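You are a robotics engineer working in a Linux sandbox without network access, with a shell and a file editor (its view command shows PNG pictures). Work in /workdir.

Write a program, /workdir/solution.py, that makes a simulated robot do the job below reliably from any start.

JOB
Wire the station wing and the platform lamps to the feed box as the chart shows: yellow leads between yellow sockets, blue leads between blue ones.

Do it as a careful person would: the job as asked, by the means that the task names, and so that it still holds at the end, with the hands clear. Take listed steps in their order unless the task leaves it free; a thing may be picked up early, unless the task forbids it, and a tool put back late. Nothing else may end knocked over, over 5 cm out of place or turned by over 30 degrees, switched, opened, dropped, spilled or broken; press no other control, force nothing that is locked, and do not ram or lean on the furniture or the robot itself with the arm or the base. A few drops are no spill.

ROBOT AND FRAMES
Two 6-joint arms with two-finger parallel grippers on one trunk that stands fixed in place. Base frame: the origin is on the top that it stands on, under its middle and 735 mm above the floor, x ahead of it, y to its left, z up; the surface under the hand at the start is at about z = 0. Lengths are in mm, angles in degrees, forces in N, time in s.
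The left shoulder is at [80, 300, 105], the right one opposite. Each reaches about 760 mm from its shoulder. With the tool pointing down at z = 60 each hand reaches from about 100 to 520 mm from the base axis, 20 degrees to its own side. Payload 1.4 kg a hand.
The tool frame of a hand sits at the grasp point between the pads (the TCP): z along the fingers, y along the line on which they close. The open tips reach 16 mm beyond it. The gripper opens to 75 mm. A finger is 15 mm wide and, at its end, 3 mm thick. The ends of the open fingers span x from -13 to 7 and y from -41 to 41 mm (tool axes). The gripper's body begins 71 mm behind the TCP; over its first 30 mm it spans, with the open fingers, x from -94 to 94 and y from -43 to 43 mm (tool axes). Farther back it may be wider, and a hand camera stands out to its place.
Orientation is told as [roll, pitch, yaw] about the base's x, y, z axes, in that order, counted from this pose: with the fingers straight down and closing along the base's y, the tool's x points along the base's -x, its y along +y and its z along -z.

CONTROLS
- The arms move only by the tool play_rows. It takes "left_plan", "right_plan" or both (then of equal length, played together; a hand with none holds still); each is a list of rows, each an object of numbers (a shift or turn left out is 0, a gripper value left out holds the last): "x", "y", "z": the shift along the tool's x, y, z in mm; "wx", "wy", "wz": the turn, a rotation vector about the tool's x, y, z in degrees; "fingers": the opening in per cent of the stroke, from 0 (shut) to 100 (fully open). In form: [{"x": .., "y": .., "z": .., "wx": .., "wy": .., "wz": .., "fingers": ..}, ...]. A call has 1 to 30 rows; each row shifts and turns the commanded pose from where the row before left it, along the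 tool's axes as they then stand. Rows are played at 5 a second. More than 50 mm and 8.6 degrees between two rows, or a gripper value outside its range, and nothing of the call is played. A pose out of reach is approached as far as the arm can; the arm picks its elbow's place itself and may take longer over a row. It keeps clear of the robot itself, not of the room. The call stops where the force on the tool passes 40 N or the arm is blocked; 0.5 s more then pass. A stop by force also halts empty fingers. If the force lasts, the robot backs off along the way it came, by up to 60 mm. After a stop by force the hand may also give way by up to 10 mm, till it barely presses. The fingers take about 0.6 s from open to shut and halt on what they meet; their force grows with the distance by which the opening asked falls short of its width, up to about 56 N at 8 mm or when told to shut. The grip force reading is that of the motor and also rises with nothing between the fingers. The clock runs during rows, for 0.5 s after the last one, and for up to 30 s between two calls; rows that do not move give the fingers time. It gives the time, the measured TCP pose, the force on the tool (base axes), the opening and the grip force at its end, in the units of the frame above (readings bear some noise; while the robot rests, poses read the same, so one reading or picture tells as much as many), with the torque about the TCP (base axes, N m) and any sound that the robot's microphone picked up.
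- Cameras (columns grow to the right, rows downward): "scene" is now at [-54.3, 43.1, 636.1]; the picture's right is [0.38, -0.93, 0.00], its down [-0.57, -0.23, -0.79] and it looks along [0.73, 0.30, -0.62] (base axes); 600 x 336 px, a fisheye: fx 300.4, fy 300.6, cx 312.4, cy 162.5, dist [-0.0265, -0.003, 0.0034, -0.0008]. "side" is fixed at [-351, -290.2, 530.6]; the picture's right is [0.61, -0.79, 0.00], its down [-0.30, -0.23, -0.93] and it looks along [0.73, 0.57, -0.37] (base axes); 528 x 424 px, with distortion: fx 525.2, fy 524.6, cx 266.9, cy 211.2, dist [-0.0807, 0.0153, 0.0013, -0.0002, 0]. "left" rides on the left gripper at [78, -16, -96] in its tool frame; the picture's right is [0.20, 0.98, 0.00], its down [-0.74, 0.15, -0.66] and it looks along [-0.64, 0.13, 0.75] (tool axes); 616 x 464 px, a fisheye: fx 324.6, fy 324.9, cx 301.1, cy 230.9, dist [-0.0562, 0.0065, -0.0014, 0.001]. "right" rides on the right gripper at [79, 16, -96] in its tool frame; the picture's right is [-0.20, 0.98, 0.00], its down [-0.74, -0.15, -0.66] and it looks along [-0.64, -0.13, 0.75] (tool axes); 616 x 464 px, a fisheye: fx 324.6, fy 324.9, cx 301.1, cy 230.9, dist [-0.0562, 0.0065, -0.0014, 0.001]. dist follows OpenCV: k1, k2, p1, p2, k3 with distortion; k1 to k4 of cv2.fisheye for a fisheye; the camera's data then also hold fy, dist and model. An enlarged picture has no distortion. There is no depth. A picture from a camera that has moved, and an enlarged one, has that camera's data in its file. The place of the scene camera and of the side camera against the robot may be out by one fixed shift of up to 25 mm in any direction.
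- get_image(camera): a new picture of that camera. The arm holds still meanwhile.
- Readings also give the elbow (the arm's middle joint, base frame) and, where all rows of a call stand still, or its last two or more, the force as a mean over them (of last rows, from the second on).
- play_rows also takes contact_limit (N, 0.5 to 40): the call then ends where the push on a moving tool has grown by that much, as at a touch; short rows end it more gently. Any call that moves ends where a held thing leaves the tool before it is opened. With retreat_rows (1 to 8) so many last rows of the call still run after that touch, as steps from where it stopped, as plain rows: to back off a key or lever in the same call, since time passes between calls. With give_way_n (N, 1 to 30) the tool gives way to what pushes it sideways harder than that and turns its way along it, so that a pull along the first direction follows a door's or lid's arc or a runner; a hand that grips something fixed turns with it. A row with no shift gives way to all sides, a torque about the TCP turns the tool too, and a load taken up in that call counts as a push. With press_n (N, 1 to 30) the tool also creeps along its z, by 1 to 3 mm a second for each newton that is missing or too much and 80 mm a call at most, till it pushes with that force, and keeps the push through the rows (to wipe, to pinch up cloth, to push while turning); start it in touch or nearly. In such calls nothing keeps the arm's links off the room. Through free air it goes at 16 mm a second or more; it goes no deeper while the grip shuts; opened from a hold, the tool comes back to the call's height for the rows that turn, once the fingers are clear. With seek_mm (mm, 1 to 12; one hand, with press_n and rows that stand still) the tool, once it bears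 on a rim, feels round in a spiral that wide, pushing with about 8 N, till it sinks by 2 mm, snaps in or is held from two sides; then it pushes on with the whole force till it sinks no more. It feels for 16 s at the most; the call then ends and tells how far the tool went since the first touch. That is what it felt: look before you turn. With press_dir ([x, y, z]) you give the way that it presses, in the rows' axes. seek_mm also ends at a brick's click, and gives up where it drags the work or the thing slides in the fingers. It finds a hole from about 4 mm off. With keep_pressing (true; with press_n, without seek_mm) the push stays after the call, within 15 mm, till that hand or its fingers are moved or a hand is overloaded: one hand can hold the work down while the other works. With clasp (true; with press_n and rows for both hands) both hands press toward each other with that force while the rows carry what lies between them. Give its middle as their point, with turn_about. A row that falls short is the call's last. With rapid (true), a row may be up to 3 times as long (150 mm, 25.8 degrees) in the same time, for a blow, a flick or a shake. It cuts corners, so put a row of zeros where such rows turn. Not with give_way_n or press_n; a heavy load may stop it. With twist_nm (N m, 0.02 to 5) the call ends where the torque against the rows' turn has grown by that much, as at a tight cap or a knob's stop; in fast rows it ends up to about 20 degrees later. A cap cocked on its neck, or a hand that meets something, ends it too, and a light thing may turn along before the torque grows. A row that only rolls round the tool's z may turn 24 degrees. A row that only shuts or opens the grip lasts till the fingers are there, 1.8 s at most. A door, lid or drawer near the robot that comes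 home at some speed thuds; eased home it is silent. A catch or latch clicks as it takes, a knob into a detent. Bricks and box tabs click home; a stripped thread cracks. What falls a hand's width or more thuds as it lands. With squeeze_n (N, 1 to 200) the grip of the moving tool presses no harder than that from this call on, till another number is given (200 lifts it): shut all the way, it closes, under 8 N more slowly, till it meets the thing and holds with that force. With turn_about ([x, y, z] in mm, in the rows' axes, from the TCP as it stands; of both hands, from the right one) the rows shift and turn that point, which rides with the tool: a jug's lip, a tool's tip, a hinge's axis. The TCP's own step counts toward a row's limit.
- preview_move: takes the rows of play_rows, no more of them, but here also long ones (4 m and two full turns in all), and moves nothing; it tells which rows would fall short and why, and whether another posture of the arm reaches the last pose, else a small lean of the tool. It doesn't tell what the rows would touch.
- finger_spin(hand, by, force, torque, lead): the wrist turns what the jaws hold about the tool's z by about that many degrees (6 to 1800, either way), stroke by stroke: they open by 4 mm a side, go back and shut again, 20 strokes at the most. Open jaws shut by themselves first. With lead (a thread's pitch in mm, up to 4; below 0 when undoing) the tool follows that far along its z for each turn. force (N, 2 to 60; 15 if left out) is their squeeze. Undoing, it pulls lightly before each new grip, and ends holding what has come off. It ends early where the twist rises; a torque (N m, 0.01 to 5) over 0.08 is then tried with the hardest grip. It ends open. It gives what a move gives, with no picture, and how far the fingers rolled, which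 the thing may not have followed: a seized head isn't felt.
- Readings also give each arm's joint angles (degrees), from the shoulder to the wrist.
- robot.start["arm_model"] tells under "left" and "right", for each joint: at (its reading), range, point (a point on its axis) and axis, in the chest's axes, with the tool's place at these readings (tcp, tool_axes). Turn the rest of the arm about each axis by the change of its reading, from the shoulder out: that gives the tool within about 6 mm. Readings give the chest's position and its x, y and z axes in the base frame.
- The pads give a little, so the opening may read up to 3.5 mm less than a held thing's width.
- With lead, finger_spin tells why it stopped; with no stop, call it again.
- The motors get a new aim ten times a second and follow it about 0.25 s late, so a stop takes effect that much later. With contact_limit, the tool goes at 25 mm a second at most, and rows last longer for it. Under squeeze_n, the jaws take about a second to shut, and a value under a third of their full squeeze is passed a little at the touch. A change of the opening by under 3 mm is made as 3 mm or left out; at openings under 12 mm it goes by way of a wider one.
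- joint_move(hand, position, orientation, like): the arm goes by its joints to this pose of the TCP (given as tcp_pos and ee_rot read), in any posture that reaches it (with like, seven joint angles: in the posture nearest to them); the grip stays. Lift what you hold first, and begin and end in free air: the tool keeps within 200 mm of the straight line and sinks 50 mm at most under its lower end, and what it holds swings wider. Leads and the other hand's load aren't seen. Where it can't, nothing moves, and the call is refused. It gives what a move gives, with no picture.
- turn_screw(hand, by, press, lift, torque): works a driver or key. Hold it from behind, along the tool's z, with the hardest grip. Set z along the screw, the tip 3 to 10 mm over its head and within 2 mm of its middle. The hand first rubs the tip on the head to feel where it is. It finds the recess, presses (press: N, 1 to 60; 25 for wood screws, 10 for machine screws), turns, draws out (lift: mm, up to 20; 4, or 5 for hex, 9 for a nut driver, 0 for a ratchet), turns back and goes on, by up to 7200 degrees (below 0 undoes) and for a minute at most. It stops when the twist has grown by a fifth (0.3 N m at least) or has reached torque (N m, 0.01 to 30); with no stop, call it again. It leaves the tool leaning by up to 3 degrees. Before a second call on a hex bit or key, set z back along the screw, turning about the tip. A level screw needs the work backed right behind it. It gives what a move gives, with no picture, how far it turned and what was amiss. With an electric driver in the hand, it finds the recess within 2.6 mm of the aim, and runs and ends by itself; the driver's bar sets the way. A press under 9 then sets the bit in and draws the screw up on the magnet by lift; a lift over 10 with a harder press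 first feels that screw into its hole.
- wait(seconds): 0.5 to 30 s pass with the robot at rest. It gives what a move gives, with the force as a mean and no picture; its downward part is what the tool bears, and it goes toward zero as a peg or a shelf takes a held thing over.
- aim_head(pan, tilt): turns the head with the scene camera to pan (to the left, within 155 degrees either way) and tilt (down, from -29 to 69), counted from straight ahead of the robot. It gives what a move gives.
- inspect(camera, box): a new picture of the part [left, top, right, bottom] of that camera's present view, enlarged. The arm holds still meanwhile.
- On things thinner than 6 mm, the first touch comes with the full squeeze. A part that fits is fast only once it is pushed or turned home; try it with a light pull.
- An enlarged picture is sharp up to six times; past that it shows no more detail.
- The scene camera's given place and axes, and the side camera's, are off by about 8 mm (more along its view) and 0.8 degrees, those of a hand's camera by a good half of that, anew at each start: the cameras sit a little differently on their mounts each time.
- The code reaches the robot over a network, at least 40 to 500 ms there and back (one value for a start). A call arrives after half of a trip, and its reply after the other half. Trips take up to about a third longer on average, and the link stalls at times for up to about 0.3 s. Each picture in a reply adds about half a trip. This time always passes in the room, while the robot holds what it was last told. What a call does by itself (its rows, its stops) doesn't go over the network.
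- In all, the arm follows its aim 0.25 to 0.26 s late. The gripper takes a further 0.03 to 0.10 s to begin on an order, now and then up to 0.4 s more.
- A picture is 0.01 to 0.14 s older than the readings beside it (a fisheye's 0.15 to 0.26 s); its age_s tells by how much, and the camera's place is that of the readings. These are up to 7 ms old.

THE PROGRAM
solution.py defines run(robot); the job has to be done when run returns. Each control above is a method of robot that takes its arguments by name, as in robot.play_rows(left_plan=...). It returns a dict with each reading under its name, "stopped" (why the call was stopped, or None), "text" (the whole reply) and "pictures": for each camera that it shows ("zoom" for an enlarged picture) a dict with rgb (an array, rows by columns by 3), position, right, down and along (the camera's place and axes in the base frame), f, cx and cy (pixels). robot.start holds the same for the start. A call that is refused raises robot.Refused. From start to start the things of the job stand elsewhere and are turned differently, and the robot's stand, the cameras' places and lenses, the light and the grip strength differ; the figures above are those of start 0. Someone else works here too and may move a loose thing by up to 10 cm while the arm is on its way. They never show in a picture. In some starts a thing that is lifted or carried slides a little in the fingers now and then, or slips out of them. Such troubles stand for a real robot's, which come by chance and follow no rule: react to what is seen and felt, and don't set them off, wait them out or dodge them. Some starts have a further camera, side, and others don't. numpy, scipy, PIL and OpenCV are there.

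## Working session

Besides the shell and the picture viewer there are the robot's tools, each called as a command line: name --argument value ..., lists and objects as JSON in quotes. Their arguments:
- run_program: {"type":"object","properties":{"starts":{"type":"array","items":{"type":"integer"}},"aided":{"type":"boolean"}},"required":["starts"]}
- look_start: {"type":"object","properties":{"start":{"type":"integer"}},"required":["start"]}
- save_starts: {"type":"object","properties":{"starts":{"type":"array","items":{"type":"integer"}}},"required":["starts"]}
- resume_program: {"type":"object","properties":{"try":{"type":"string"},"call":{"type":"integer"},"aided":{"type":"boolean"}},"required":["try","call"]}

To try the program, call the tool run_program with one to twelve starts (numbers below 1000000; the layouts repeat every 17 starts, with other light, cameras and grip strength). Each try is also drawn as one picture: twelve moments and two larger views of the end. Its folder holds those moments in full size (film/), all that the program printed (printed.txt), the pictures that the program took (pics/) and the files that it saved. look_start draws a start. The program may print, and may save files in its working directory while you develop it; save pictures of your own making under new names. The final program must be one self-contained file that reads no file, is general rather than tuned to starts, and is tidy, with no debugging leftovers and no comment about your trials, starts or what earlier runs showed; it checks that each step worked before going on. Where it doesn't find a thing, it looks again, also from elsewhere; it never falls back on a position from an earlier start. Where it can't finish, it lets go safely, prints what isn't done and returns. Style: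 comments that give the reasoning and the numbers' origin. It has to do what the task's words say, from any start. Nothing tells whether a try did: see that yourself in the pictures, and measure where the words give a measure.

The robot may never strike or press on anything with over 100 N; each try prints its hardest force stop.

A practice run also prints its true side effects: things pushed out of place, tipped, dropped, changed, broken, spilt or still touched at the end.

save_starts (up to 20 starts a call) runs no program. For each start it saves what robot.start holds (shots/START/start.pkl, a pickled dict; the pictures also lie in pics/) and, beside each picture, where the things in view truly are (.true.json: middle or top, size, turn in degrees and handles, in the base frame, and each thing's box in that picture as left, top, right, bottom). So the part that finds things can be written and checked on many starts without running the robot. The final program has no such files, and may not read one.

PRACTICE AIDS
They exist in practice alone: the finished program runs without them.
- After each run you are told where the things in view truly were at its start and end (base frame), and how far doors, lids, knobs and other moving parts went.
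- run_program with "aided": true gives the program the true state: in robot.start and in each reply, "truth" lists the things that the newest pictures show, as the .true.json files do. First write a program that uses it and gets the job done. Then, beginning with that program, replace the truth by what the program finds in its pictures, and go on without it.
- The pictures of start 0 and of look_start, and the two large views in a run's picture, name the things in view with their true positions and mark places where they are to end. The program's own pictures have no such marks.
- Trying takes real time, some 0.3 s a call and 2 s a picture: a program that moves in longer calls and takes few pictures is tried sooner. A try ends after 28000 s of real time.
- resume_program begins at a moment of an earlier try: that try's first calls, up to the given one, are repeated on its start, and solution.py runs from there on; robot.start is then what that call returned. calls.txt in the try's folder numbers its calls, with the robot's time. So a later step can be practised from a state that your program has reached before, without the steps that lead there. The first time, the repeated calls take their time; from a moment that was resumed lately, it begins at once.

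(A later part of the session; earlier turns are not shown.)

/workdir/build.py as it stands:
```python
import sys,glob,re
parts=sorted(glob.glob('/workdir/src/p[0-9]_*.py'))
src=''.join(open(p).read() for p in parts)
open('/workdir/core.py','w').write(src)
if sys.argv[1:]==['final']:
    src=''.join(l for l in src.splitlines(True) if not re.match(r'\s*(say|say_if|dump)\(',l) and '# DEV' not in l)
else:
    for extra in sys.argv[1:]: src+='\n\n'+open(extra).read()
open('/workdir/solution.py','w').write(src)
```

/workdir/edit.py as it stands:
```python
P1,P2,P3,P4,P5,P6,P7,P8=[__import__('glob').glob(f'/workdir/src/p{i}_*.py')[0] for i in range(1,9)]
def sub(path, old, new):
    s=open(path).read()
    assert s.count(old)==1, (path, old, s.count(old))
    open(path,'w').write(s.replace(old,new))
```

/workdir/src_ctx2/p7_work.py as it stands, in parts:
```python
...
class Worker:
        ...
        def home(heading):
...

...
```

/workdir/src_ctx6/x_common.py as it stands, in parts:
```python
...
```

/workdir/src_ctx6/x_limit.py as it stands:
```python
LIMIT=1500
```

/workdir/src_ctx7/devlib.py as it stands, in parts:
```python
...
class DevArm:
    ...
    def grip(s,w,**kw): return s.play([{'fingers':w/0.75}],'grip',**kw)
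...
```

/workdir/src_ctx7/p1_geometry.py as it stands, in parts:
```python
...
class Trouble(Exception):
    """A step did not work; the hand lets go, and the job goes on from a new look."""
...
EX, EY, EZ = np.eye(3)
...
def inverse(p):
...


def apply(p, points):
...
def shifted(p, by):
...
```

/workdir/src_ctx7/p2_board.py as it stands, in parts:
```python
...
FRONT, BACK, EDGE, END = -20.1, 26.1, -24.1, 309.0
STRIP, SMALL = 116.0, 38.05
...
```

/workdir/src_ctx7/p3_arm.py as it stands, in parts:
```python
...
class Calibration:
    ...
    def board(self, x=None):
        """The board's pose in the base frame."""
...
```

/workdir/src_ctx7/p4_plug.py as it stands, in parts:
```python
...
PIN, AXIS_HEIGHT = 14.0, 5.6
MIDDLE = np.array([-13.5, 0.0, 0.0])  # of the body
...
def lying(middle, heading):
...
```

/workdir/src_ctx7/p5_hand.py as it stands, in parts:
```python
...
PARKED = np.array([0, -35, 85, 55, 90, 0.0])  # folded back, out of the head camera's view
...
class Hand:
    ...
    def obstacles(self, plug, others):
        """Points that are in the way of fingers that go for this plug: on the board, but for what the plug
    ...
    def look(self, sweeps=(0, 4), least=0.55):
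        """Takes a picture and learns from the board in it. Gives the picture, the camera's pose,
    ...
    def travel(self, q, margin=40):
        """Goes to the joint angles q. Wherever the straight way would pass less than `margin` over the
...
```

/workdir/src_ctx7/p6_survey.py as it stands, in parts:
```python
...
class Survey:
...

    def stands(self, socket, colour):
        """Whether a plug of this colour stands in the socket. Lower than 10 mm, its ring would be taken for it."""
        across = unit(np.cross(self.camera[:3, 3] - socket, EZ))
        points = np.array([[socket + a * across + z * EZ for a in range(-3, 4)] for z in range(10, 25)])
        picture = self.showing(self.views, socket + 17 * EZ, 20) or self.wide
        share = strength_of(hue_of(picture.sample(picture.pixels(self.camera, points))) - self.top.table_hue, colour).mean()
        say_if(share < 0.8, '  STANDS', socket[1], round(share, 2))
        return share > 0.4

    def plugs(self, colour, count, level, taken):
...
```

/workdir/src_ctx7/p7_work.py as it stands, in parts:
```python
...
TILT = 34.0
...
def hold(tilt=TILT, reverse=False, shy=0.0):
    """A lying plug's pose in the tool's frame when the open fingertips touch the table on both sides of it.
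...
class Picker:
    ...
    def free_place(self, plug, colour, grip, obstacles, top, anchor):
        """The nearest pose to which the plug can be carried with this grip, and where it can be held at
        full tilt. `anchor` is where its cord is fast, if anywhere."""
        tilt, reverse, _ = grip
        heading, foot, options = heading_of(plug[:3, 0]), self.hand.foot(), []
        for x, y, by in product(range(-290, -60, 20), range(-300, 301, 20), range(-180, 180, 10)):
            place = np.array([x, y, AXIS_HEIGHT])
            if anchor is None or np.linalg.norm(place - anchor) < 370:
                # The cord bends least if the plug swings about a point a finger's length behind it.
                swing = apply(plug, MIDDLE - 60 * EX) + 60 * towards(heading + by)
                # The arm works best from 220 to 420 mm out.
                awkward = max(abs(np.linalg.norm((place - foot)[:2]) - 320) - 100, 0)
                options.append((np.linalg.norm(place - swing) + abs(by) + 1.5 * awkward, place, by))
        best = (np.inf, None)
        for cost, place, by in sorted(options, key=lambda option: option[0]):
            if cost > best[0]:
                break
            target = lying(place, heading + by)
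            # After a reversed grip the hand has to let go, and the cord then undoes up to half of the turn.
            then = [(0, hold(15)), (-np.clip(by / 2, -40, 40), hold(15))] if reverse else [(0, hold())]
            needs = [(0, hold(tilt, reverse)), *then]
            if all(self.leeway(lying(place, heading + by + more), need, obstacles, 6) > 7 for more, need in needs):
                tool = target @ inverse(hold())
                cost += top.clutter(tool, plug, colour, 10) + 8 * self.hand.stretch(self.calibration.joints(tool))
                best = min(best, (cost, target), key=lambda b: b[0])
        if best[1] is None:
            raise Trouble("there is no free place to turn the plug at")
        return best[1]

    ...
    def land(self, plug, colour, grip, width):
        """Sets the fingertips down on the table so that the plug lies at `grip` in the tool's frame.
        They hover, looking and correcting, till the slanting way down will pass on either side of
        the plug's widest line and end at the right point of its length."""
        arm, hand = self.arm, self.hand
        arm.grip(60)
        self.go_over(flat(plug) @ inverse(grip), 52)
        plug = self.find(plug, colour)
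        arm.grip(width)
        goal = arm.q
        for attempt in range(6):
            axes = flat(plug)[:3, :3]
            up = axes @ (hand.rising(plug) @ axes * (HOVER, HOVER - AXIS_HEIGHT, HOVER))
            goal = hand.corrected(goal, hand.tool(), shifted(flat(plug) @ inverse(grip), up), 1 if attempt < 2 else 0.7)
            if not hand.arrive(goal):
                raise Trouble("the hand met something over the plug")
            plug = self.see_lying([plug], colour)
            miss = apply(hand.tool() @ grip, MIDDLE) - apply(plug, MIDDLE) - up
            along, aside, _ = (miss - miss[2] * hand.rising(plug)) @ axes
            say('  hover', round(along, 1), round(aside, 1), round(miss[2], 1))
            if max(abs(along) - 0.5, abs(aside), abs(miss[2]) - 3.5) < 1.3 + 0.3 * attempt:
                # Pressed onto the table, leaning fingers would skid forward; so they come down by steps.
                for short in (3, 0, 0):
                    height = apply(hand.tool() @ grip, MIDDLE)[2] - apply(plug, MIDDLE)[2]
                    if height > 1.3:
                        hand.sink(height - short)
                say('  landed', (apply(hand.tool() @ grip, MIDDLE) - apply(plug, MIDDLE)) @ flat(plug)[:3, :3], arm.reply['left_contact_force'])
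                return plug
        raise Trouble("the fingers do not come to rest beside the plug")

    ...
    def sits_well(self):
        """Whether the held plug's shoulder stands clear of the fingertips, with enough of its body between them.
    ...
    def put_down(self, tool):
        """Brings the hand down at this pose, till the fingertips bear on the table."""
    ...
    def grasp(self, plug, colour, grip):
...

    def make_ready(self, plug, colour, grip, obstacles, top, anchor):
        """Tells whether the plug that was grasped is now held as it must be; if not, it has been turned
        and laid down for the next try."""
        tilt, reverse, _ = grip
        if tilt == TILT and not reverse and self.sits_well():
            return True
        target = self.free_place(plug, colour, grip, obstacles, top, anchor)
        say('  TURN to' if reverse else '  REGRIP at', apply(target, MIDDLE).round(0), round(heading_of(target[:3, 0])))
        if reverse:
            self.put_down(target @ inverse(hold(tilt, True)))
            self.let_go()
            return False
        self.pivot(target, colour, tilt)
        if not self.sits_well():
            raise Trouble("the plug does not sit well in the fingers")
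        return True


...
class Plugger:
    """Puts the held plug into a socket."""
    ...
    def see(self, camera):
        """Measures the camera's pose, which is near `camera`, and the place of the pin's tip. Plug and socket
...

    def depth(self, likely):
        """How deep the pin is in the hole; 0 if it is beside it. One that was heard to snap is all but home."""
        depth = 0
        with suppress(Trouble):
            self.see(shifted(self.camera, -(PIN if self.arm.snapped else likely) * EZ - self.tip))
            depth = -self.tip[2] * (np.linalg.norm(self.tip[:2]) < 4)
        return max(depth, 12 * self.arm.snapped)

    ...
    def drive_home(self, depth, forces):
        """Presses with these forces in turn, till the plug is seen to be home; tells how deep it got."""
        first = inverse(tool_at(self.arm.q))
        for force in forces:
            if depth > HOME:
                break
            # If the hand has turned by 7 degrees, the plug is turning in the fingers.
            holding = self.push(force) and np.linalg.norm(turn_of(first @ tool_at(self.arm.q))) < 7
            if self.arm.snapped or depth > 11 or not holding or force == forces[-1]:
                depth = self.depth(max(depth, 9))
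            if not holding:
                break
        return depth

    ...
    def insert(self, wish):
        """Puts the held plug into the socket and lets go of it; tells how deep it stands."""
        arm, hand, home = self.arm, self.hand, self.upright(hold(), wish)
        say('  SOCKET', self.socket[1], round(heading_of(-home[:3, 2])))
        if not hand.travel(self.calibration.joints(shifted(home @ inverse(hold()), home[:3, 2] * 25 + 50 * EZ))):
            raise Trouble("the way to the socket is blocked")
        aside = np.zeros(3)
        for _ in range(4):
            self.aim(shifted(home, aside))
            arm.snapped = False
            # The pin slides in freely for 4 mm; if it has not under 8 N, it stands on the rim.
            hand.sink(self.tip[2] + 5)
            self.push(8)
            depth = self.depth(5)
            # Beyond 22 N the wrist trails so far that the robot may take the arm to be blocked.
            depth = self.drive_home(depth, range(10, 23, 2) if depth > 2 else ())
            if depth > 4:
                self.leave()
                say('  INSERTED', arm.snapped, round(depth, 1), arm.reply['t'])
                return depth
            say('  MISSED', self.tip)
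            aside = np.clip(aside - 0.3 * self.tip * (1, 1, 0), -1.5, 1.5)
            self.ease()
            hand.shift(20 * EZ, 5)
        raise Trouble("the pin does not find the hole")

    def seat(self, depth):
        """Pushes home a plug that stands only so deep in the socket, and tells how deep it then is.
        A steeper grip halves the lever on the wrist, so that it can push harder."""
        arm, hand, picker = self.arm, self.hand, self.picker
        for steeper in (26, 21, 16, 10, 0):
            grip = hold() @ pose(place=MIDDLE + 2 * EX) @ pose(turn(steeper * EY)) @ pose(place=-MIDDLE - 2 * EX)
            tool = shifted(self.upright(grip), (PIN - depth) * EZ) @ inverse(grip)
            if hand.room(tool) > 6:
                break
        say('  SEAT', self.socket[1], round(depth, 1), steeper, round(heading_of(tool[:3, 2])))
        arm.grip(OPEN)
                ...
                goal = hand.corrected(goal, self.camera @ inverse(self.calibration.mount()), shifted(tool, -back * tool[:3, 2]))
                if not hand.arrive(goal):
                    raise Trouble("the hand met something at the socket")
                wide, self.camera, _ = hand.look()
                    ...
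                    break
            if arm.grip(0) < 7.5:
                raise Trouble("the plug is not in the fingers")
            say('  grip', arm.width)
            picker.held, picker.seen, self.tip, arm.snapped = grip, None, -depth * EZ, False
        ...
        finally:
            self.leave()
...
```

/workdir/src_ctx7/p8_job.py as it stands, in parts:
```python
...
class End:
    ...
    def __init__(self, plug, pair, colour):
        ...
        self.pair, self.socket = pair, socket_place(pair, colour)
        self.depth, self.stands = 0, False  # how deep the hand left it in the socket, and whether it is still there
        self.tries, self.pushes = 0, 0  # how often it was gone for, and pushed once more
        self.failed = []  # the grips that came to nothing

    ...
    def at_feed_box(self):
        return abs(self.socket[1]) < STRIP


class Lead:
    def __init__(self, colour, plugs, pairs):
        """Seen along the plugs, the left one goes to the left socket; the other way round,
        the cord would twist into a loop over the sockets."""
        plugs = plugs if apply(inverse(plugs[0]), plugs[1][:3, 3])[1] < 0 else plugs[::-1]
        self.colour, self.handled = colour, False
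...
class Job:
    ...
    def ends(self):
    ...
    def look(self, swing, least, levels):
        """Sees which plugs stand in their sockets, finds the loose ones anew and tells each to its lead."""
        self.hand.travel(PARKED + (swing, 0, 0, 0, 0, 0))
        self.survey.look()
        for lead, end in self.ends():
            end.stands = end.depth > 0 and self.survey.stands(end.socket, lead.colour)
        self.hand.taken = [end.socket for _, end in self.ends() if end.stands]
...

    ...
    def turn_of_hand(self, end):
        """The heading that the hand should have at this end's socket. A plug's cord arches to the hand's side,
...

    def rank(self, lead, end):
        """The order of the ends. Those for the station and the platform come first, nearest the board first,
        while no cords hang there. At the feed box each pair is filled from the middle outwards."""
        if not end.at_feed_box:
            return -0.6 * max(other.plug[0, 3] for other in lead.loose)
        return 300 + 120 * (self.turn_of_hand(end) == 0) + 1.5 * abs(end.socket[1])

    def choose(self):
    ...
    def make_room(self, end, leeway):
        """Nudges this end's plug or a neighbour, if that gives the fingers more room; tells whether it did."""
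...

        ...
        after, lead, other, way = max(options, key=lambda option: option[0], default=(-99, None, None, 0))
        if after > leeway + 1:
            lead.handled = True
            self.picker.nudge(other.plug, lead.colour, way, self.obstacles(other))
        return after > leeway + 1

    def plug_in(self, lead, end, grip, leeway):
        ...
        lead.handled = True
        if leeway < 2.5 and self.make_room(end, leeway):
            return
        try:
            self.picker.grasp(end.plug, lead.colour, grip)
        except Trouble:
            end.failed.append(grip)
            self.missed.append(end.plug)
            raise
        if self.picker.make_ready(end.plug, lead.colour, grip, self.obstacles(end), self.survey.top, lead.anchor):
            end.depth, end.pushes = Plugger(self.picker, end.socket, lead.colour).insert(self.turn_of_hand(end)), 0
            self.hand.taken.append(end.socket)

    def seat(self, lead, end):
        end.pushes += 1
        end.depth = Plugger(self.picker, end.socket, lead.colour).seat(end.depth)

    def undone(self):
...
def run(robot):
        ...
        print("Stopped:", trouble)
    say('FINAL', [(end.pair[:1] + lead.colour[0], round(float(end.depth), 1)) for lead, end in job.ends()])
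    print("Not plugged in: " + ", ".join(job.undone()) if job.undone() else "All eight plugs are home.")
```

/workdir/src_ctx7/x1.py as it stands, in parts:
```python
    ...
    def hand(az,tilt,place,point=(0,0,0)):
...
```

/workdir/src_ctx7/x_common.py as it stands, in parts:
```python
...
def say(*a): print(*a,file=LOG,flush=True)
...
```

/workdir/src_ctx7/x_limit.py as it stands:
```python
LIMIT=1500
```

```bash
cd /workdir && cat > piv3.py <<'E'
import sys,re
def nums(s): return [float(x) for x in re.findall(r'-?\d+\.?\d*(?:e-?\d+)?',s)]
for d in sys.argv[1:]:
    L=[l.strip() for l in open(d+'/log.txt') if not l.strip().startswith(('look',))]
    for i,l in enumerate(L):
        if l.startswith('PLUG'): plug=l
        if l.startswith('REGRIP'):
            j=i+1
            while j<len(L) and not L[j].startswith(('SOCKET','TROUBLE')): j+=1
            if j==len(L): continue
            h0=[x for x in L[:i] if x.startswith('held')][-1]; id0=[x for x in L[:i] if x.startswith('#')][-1].split()[1]
            h1=[x for x in L[i:j] if x.startswith('held')]; id1=[x.split()[1] for x in L[i:j] if x.startswith('#')]
            dn=[x for x in L[i:j] if x.startswith('down')]; pv=[x for x in L[i:j] if x.startswith('pivoted')]
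            p=nums(plug.split('[')[1]); t=nums(l)
            f=lambda v:' '.join(f'{x:5.1f}' for x in v)
            print(d[14:].ljust(4),'BAD' if L[j].startswith('TROUBLE') else '   ',f'tilt{p[4]:4.0f} turn{(t[3]-p[3]+180)%360-180:5.0f} way{((t[0]-p[0])**2+(t[1]-p[1])**2)**.5:4.0f}','|',f(nums(h0)[:6]),nums(h0)[7],'| dn',f(nums(dn[0])[:1]) if dn else '','pv',f(nums(pv[0])[5:7]) if pv else '','|',f(nums(h1[0])[:8]) if h1 else '',id0,*id1)
E
python3 piv3.py runs/023_start* | sort -k2,2 | cut -c1-190
```

```text
86       tilt  15 turn    0 way  33 |  -2.0 -18.0  -0.0  -0.1  -0.5   1.1 11.2 | dn   0.6 pv   1.7  12.4 |   2.0   1.0   1.0  -0.3  -0.4  -1.9   0.9  11.2 89 90
86       tilt  15 turn    0 way  61 |  -0.0 -15.0   0.0  -0.2  -0.7   1.5 11.2 | dn   0.5 pv   0.7  12.0 |   4.0  -3.0   0.0   0.5  -0.7  -1.5   0.8  11.2 24 25
86       tilt  15 turn   10 way  83 |   0.0 -18.0   0.0   2.0  -0.7   2.1 11.2 | dn  -0.3 pv   1.0  12.4 |  -0.0   2.0   0.0   2.9  -0.6   0.3   0.9  11.2 57 58
86       tilt  15 turn   20 way  17 |   1.0 -18.0   0.0   2.7  -0.5   2.5 11.2 | dn  -0.5 pv   1.1  12.4 |  46.0  -5.0   2.0   3.5  -0.5   1.7   0.9  11.2 111 112
86       tilt  15 turn   20 way  18 |   1.0 -18.0   0.0   1.6  -0.5   2.4 11.2 | dn  -0.4 pv   0.9  12.4 |  30.0  -5.0   2.0   2.1  -0.4   2.3   0.9  10.0 123 124
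86       tilt  15 turn   30 way  37 |   0.0 -18.0   0.0   2.5  -0.5   1.4 11.2 | dn   0.5 pv   1.1  12.0 |  -0.0   1.0   1.0   5.3  -0.3   0.3   0.9  11.2 140 141
86       tilt  34 turn    0 way  38 |  -2.0  -8.0  -0.0  -0.4  -0.4   0.8 11.2 | dn   1.4 pv   0.2  12.4 |   1.0   0.0  -0.0  -0.1  -0.4   0.9   0.9  11.6 177 178
86       tilt -25 turn   20 way 185 |  -0.0 -60.0   0.0   1.2  -0.9   0.9 11.2 | dn  -0.7 pv   1.3  12.0 |  -4.0  -1.0   1.0   0.1  -0.9  -0.7   0.8  11.2 38 39
89       tilt  15 turn    0 way  48 |  -3.0 -17.0  -1.0   0.1  -0.5   1.0 11.4 | dn   0.1 pv  -0.5  12.3 |  -1.0   2.0  -0.0  -1.4  -0.4   0.6   0.8  11.4 129 130
89       tilt  15 turn    0 way  86 |   1.0 -17.0  -0.0   2.1  -0.6   0.6 11.4 | dn   1.5 pv   0.7  12.0 |  -2.0   1.0   1.0   1.8  -0.4  -0.6   0.9  11.4 38 39
89       tilt  15 turn   20 way  30 |   0.0 -16.0  -0.0   3.5  -0.5   2.8 11.4 | dn  -0.0 pv  -0.3  12.3 |   1.0   0.0   0.0   1.7  -0.5   0.6   0.9  11.4 80 81
89       tilt -15 turn    0 way  74 |  -6.0 -48.0  -3.0  -0.3  -0.9   2.5 11.1 | dn  -0.8 pv  -0.8  12.3 |  -1.0   2.0  -1.0  -2.3  -0.9   2.0   0.9  11.4 20 21
89       tilt -25 turn   20 way  75 |   5.0 -56.0   3.0   2.1  -0.8   3.1 11.1 | dn  -0.0 pv  -0.9  12.3 |  30.0   0.0  -0.0   0.7  -0.9  -0.6   0.5  11.1 10 11
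92       tilt   5 turn   80 way 156 |  -0.0 -27.0  -1.0   0.9  -2.8   1.1 11.4 | dn   2.2 pv  -0.2  12.4 |  -2.0   0.0  -1.0   0.8  -2.7  -1.9   0.8  11.6 6 7
92       tilt  15 turn   10 way  26 |   3.0 -19.0  -0.0   1.0  -2.0  -0.2 11.4 | dn   1.5 pv  -0.6  12.4 |  -1.0   2.0   0.0  -0.4  -1.9  -1.4   0.7  11.6 21 22
92       tilt  15 turn  -20 way  37 |  -1.0 -17.0  -1.0   0.8  -1.3  -0.3 11.4 | dn   1.2 pv   1.5  12.1 |   2.0   1.0  -2.0   1.1  -1.4  -3.6   0.8  11.4 83 84
92       tilt  15 turn  -40 way  57 |   0.0 -17.0  -0.0  -0.0  -1.4   0.1 11.4 | dn   0.8 pv   1.3  12.1 |   9.0   2.0  -1.0  -0.4  -1.5  -2.9   0.7  11.2 62 63
94       tilt  15 turn    0 way  40 |  -3.0 -18.0  -0.0   0.2  -0.0   1.1 11.5 | dn  -0.2 pv   1.5  12.3 |  41.0   2.0  -0.0   0.0  -0.0   0.9   0.9  10.9 145 146
94       tilt  15 turn    0 way  78 |  -3.0 -19.0  -0.0  -0.6   0.5   1.1 11.5 | dn   0.2 pv  -0.3  12.3 |  -1.0   3.0  -0.0  -1.2   0.5   1.0   0.9  11.8 17 18
94       tilt  15 turn   30 way  41 |   0.0 -17.0   0.0  -0.1   0.5   2.0 11.5 | dn  -2.1 pv  -0.2  12.3 |   1.0   1.0   1.0   0.1   0.6   0.8   0.9  11.8 62 63
94       tilt  15 turn   40 way  47 |   1.0 -16.0  -0.0   1.5   0.0   1.4 11.5 | dn  -0.6 pv   0.2  12.3 |  -0.0   1.0  -0.0   3.3   0.0  -3.4   0.9  11.2 105 106
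94       tilt  25 turn    0 way  37 |  -4.0 -10.0  -0.0  -1.6   0.6   0.4 11.5 | dn  -0.2 pv  -0.3  12.3 |   0.0   3.0  -0.0  -2.5   0.6   0.9   0.9  11.8 44 45
94       tilt -25 turn   30 way  76 |   5.0 -58.0   3.0   2.2  -0.1   0.8 11.2 | dn  -0.3 pv  -0.4  11.5 |   1.0  -4.0  -0.0   2.1  -0.1  -0.9   0.9  11.5 118 119
96       tilt   5 turn  -70 way  68 |  -0.0 -27.0   0.0   0.8  -0.2   2.8 11.5 | dn  -0.2 pv   0.4  12.3 |   0.0   1.0  -0.0   2.4  -0.2  -0.6   0.9  11.5 69 70
96       tilt  -5 turn   30 way  68 |   2.0 -38.0   1.0   0.8  -0.2   2.0 11.2 | dn  -0.1 pv  -1.0  12.3 |  -5.0   2.0   1.0   0.8  -0.1  -2.4   0.9  11.5 36 37
96       tilt  15 turn   20 way  27 |   1.0 -17.0   1.0   1.7  -0.2   1.7 11.5 | dn  -0.3 pv   0.5  12.3 |  -0.0   1.0   1.0   2.9  -0.2   0.3   0.9  11.5 85 86
96       tilt  15 turn   30 way  42 |   2.0 -18.0   1.0   1.5   0.1   1.8 11.5 | dn  -1.1 pv   0.7  12.3 |  -0.0   2.0   1.0   2.6   0.2  -1.5   0.9  11.5 23 24
98       tilt   5 turn    0 way  49 |  -2.0 -29.0   0.0  -1.6  -0.4   1.3 11.5 | dn  -1.3 pv   1.0  12.3 |   0.0   3.0   0.0  -1.5  -0.3   0.2   0.9  11.8 114 115
98       tilt   5 turn    0 way 167 |   1.0 -29.0   1.0   0.5   0.2   2.5 11.2 | dn  -1.5 pv  -0.1  12.3 |  -0.0   1.0   1.0   0.4   0.3   0.9   0.9  11.5 19 20
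98       tilt  15 turn    0 way  52 |  -1.0 -17.0  -0.0   0.8  -0.3  -0.2 11.2 | dn   0.5 pv   1.5  12.3 |   1.0   1.0  -1.0   0.3  -0.4  -2.9   0.9  11.2 126 127
98       tilt  15 turn   10 way  40 |   1.0 -18.0   1.0   2.2   0.3   0.5 11.2 | dn   0.5 pv   0.8  12.0 |  -0.0   1.0  -0.0   1.4   0.2  -0.2   0.9  11.5 52 53
98       tilt  15 turn   30 way  17 |   0.0 -19.0   0.0   2.5  -0.4   0.6 11.2 | dn   0.0 pv   1.0  12.3 |  -1.0  -3.0   1.0   3.1  -0.3   0.8   0.9  11.5 97 98
98       tilt  15 turn  -50 way  72 |  -0.0 -17.0  -0.0   1.0   0.4  -0.6 11.2 | dn   1.4 pv   1.3  12.0 |   1.0   1.0   1.0   1.2   0.5  -2.4   0.9  11.2 77 78
98       tilt -15 turn   10 way  93 |  -1.0 -49.0  -0.0   1.1   0.4   1.1 11.2 | dn  -0.6 pv   0.1  12.3 |  -1.0   1.0  -1.0   2.7   0.2   0.2   0.9  11.5 5 6
100      tilt  -5 turn    0 way 140 |  -2.0 -40.0  -0.0   1.3   0.1   0.3 11.4 | dn   2.3 pv  -2.0  12.5 |   1.0   1.0   0.0   0.2   0.1  -0.1   0.9  11.5 54 55
100      tilt  15 turn    0 way  89 |  -1.0 -19.0  -0.0  -0.5   0.3  -1.3 11.4 | dn   2.3 pv  -1.1  12.5 |   4.0  -5.0   0.0  -0.8   0.3   0.2   0.8  11.8 27 28
100      tilt  15 turn   10 way  32 |   1.0 -19.0  -1.0   3.5  -0.0  -1.9 10.2 | dn   3.9 pv  -0.8  11.7 |   7.0   1.0  -3.0   4.2  -0.6  -3.6   0.9  10.7 136 137
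100      tilt  15 turn  -10 way  44 |  -1.0 -18.0  -0.0   1.0   0.2  -0.4 11.4 | dn   2.3 pv   1.6  12.0 |  47.0  -3.0   1.0   1.4   0.1  -1.5   0.9  11.0 109 110
100      tilt -15 turn   20 way 235 |   0.0 -48.0   0.0   5.7  -0.2   0.6 10.2 | dn   4.9 pv  -3.0  12.2 |  -3.0   1.0   1.0   2.2  -0.3  -3.0   0.9  11.4 6 7
101      tilt   5 turn  -40 way  36 |  -1.0 -28.0  -0.0   1.3  -0.6   4.0 11.3 | dn  -1.3 pv  -0.1  12.4 |   1.0   1.0  -1.0   1.8  -0.7  -0.3   0.9  11.3 73 74
101      tilt  -5 turn  -20 way  93 |  -0.0 -38.0  -0.0   2.8  -0.6   2.3 11.1 | dn   1.2 pv   0.9  12.4 |   0.0  -3.0  -0.0   3.5  -0.6   0.6   0.9  11.3 18 19
101      tilt  15 turn    0 way  49 |   0.0 -16.0   0.0   0.4  -0.6   2.1 11.6 | dn  -0.4 pv   0.7  12.4 |   0.0   1.0  -0.0   0.6  -0.6   0.5   0.9  11.6 59 60
101      tilt -25 turn    0 way  79 |  24.0 -61.0  15.0   2.6  -0.7   0.6 10.0 | dn   1.8 pv   0.0  10.8 |  25.0  -4.0   1.0  -0.4  -0.6  -2.2   0.8  10.5 113 114
86   BAD tilt   5 turn   60 way  83 |   0.0 -27.0  -0.0   4.0  -0.5   5.1 11.2 | dn  -0.6 pv  -0.2  12.0 |  45.0  -4.0   2.0   5.5  -0.5   1.0   0.9  10.8 102 103
86   BAD tilt -25 turn    0 way  61 |   1.0 -58.0   1.0   2.0  -0.3   3.6 11.2 | dn  -1.0 pv   1.9  12.0 |   1.0 -10.0   0.0   1.7  -0.4   1.2   0.8  11.2 169 170
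89   BAD tilt  15 turn   20 way  41 |   2.0 -16.0   0.0   0.6  -0.5   2.2 11.4 | dn  -0.4 pv  -0.2  12.3 |   0.0  -8.0  -0.0   0.4  -0.5   1.4   0.9  11.4 50 51
89   BAD tilt  15 turn   40 way  38 |   1.0 -16.0  -0.0   2.8  -0.6   1.9 11.4 | dn   0.8 pv  -1.1  12.3 |  -0.0  -9.0  -0.0   2.2  -0.6   1.5   0.9  11.4 32 33
92   BAD tilt  15 turn  -50 way  52 |   1.0 -19.0  -1.0   2.1  -1.3  -2.2 11.3 | dn   3.1 pv   0.3  11.9 |  -4.0   1.0   4.0   3.5  -0.6  -5.1   0.7  10.3 77 78
94   BAD tilt  -5 turn   40 way  76 |   0.0 -39.0   0.0   4.8   0.3   4.0 11.2 | dn  -1.3 pv   1.2  12.0 |  35.0 -16.0   5.0   5.2   0.5  -0.1   0.8  10.1 30 31
94   BAD tilt  15 turn    0 way  52 |  -5.0 -18.0  -1.0   1.9   0.2   2.1 11.5 | dn  -1.4 pv   0.3  12.0 |  32.0 -15.0   4.0  -0.8   0.2   3.9   0.8  10.4 86 87
94   BAD tilt  15 turn   10 way  30 |  48.0 -21.0   9.0   0.3   0.2   2.9 11.2 | dn  -1.6 pv   0.9  11.8 |  30.0 -15.0   4.0   0.1   0.1   3.3   0.7  10.1 79 80
94   BAD tilt  15 turn   20 way  22 |  -6.0 -26.0  -1.0   2.3   0.6   4.0 11.5 | dn  -2.6 pv   1.3  12.0 |  30.0 -15.0   4.0   2.5   0.6   2.9   0.7  10.1 37 38
98   BAD tilt   5 turn   50 way  47 |  16.0 -27.0   4.0   2.6   0.0  -1.3 10.1 | dn   3.8 pv   0.9  10.6 |  90
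98   BAD tilt -15 turn    0 way 135 |  -2.0 -48.0  -1.0   1.7   0.2   0.5 11.2 | dn   0.4 pv   1.9  12.3 |   6.0   2.0  -0.0  -5.3   0.1  -1.3   0.9  11.2 45 46
100  BAD tilt   5 turn   40 way 113 |  40.0 -26.0  11.0   4.6   0.5  -1.4 9.9 | dn   6.6 pv  -0.1  10.6 |  69
100  BAD tilt   5 turn  -70 way  81 |  -0.0 -27.0   0.0   1.6   0.2   1.0 11.4 | dn   2.2 pv   3.0  12.0 |  22.0   2.0   1.0   2.4   0.2  -6.9   0.8   8.6 95 96
100  BAD tilt  15 turn  -20 way  18 |  42.0 -17.0   7.0   2.5   0.4  -4.4 9.1 | dn   6.8 pv   0.3  10.6 |  36.0   3.0   4.0   3.7   0.6  -7.0   0.8   9.0 102 103
100  BAD tilt -25 turn   40 way  36 |  16.0 -58.0   9.0   7.0  -0.1  -0.9 9.1 | dn   6.1 pv  -1.1  10.7 |  130
101  BAD tilt -25 turn    0 way 102 |   5.0 -60.0   5.0   4.6  -0.6   1.7 11.1 | dn   4.2 pv  -4.5   0.0 |  107
```

```bash
cd /workdir && python3 - <<'E'
from edit import *
# --- survey: presence of a plug
sub(P6,'''    def stands(self, socket, colour):
        """Whether a plug of this colour stands in the socket. Lower than 10 mm, its ring would be taken for it."""''',
'''    def filled(self, socket, colour):
        """How much of the space over a socket has this colour: nearly all if a plug stands there, over a third if
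        a cord then hides it, and up to a half for a cord alone. Lower than 10 mm, the socket's ring would count."""''')
sub(P6,'''        return share > 0.4
''','''        return share
''')
# --- picker
sub(P7,'''        arm.grip(60)
        self.go_over''','''        # Open fingers hide less of the plug, but if they shut on the way down they could pinch a hanging cord.
        arm.grip(60 if width else 0)
        self.go_over''')
sub(P7,'range(-290, -60, 20)','range(-290, -89, 20)')
sub(P7,'''    def make_ready(self, plug, colour, grip, obstacles, top, anchor):
        """Tells whether the plug that was grasped is now held as it must be; if not, it has been turned
        and laid down for the next try."""
        tilt, reverse, _ = grip
        if tilt == TILT and not reverse and self.sits_well():
            return True''','''    def make_ready(self, plug, colour, grip, obstacles, top, anchor, later):
        """Tells whether the plug that was grasped is now held as it must be. If it is meant for `later`, or was
        grasped the wrong way round, it is laid down instead where it will be easy to get."""
        tilt, reverse, _ = grip
        if tilt == TILT and not (reverse or later) and self.sits_well():
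            return True''')
sub(P7,'''        say('  TURN to' if reverse else''','''        say('  CLEAR to' if later else '  TURN to' if reverse else''')
sub(P7,'''        if reverse:
            self.put_down(target @ inverse(hold(tilt, True)))''','''        if reverse or later:
            self.put_down(target @ inverse(hold(tilt, reverse)))''')
# --- plugger
sub(P7,'''    def depth(self, likely):
        """How deep the pin is in the hole; 0 if it is beside it. One that was heard to snap is all but home."""
        depth = 0
        with suppress(Trouble):
            self.see(shifted(self.camera, -(PIN if self.arm.snapped else likely) * EZ - self.tip))
            depth = -self.tip[2] * (np.linalg.norm(self.tip[:2]) < 4)
        return max(depth, 12 * self.arm.snapped)''','''    def depth(self, before, likely):
        """How deep the pin is in the hole; as `before` if that cannot be seen. A snap tells that it is all but home."""
        depth = before
        with suppress(Trouble):
            self.see(shifted(self.camera, -(PIN if self.arm.snapped else likely) * EZ - self.tip))
            # Within 12 mm of a socket, only its hole lets the pin go lower than the box's top.
            depth = -self.tip[2] * (np.linalg.norm(self.tip[:2]) < 12)
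        return max(depth, 12 * self.arm.snapped)''')
sub(P7,'depth = self.depth(max(depth, 9))','depth = self.depth(depth, max(depth, 9))')
sub(P7,'depth = self.depth(5)','depth = self.depth(0, 5)')
# --- job
sub(P8,'''        self.depth, self.stands = 0, False  # how deep the hand left it in the socket, and whether it is still there
        self.tries, self.pushes = 0, 0  # how often it was gone for, and pushed once more''',
'''        self.depth = None  # how deep the hand left it in the socket; 0 if the hand got there but cannot tell
        self.stands = False  # whether it is seen to be there
        self.tries, self.nudges, self.pushes = 0, 0, 0  # how often it was gone for, nudged free and pushed once more''')
sub(P8,'''        return abs(self.socket[1]) < STRIP
''','''        return abs(self.socket[1]) < STRIP

    @property
    def hemmed_in(self):
        """Whether its plug lies so near the board that the fingers could not get it once cords hang there."""
        x, y, _ = apply(self.plug, MIDDLE)
        return x > -64 and abs(y) < END
''')
sub(P8,'''        self.hand.travel(PARKED + (swing, 0, 0, 0, 0, 0))
        self.survey.look()
        for lead, end in self.ends():
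            end.stands = end.depth > 0 and self.survey.stands(end.socket, lead.colour)''',
'''        parked = PARKED + (swing, 0, 0, 0, 0, 0)
        if not self.hand.travel(parked):
            self.arm.grip(75)  # in case that a cord has caught on the fingers
            self.hand.travel(parked)
        self.survey.look()
        for lead, end in self.ends():
            end.stands = end.depth is not None and self.survey.filled(end.socket, lead.colour) > (0.2 if end.depth else 0.55)''')
sub(P8,'''        """The order of the ends. Those for the station and the platform come first, nearest the board first,
        while no cords hang there. At the feed box each pair is filled from the middle outwards."""
        if not end.at_feed_box:''','''        """The order of the ends. Those for the station and the platform come first, nearest the board first, and
        with them any that has to be got away from the board. At the feed box each pair is filled from the middle out."""
        if not end.at_feed_box or end.hemmed_in:''')
sub(P8,'''        if after > leeway + 1:
            lead.handled = True
            self.picker.nudge''','''        if after > leeway + 1:
            lead.handled = True
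            end.nudges += 1
            self.picker.nudge''')
sub(P8,'''        if leeway < 2.5 and self.make_room(end, leeway):
            return
        try:
            self.picker.grasp(end.plug, lead.colour, grip)
        except Trouble:
            end.failed.append(grip)
            self.missed.append(end.plug)
            raise
        if self.picker.make_ready(end.plug, lead.colour, grip, self.obstacles(end), self.survey.top, lead.anchor):
            end.depth, end.pushes = Plugger(self.picker, end.socket, lead.colour).insert(self.turn_of_hand(end)), 0
            self.hand.taken.append(end.socket)

    def seat(self, lead, end):
        end.pushes += 1
        end.depth = Plugger(self.picker, end.socket, lead.colour).seat(end.depth)
''','''        try:
            # After three nudges, every other try is a grip, however tight.
            if leeway < 2.5 and (end.nudges < 3 or end.tries % 2) and self.make_room(end, leeway):
                return
            self.picker.grasp(end.plug, lead.colour, grip)
        except Trouble:
            end.failed.append(grip)
            self.missed.append(end.plug)
            raise
        later = end.at_feed_box and end.hemmed_in and any(
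            self.rank(*pair) < self.turn_at_feed_box(end) for pair in self.lying() if pair[1] is not end)
        if self.picker.make_ready(end.plug, lead.colour, grip, self.obstacles(end), self.survey.top, lead.anchor, later):
            end.depth, end.pushes = 0, 0
            end.depth = Plugger(self.picker, end.socket, lead.colour).insert(self.turn_of_hand(end))
            self.hand.taken.append(end.socket)

    def seat(self, lead, end):
        end.pushes += 1
        # A plug that stands by itself is about half way in, if not more.
        end.depth = Plugger(self.picker, end.socket, lead.colour).seat(max(end.depth, 7))
''')
sub(P8,'''        return 300 + 120 * (self.turn_of_hand(end) == 0) + 1.5 * abs(end.socket[1])
''','''        return self.turn_at_feed_box(end)
''')
sub(P8,'''    def rank(self, lead, end):
        """The order of the ends. Those for the station and the platform come first, nearest the board first, and
        with them any that has to be got away from the board. At the feed box each pair is filled from the middle out."""''',
'''    def turn_at_feed_box(self, end):
        """The feed box comes last, and each of its pairs is filled from the middle outwards."""
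        return 300 + 120 * (self.turn_of_hand(end) == 0) + 1.5 * abs(end.socket[1])

    def rank(self, lead, end):
        """The order of the ends. Those for the station and the platform come first, the lead nearest the board
        first, while no cords hang there; and so does any plug that has to be got away from the board."""''')
sub(P8,"round(float(end.depth), 1))","round(float(end.depth or 0), 1))")
sub(P7,'''        """Pushes home a plug that stands only so deep in the socket, and tells how deep it then is.
''','''        """Pushes home a plug that stands only so deep in the socket; tells how deep it then is, or None if none is there.
''')
sub(P7,'''            if arm.grip(0) < 7.5:
                raise Trouble("the plug is not in the fingers")
            say('  grip', arm.width)''','''            if arm.grip(0) < 7.5:
                return None
            say('  grip', arm.width)''')
E
grep -n "stands\b" src/p*.py | grep -v '"""\|#' ; cat brief.py
```

```text
src/p8_job.py:30:        return self.stands and self.depth > HOME
src/p8_job.py:53:        return [end for end in self.ends if not end.stands]
src/p8_job.py:58:        return next((end.socket for end in self.ends if end.stands), None)
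src/p8_job.py:114:        return [(lead, end) for lead, end in self.ends() if end.seen and not end.stands]
src/p8_job.py:134:            end.stands = end.depth is not None and self.survey.filled(end.socket, lead.colour) > (0.2 if end.depth else 0.55)
src/p8_job.py:135:        self.hand.taken = [end.socket for _, end in self.ends() if end.stands]
src/p8_job.py:177:            if end.stands and not end.done and end.pushes < 2:
import sys,re
for d in sys.argv[1:]:
    print('==',d); out=[]
    for l in open(d+'/log.txt'):
        s=re.sub(r'\s+',' ',l.strip()).replace('. ',' ').replace('.]',']').replace('[ ','[')
        if s.startswith('PLUG'):
            w=s.split(' ',2); out.append(w[1][0]+' '+re.sub(r'STATION WING','STAT',w[2]).replace('PLATFORM','PLAT').replace('False','F').replace('True','REV').replace('34.0','34'))
        elif not out: continue
        elif s.startswith('FINAL'): out.append(s)
        elif s.startswith('HEARD') and 'snap' not in s: out[-1]+=' |'+s[:50]
        elif s.startswith(('TURN','REGRIP','NUDGE','TROUBLE','STOPPED','SOCKET','INSERTED','SEAT','NOTE','MISSED','STANDS')):
            if s.startswith('NOTE anchored'): s='anch'
            if s.startswith('STOPPED'): s='STOP '+s.split('): ')[-1][4:16]
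            out[-1]+=' |'+s.replace('TROUBLE the','!').replace('SOCKET','S').replace('INSERTED','IN').replace('REGRIP at','RG').replace('NOTE ','').replace('True','T').replace('False','F')[:8 if s.startswith('NUDGE') else 36]
    print('\n'.join(out))
```

```bash
cd /workdir && sed -i "s/('TURN','REGRIP'/('CLEAR','TURN','REGRIP'/" brief.py && echo "LIMIT=1900" > src/x_limit.py && python3 build.py src/x_common.py src/x_limit.py && python3 -m py_compile solution.py && echo ok
```

```text
ok
```

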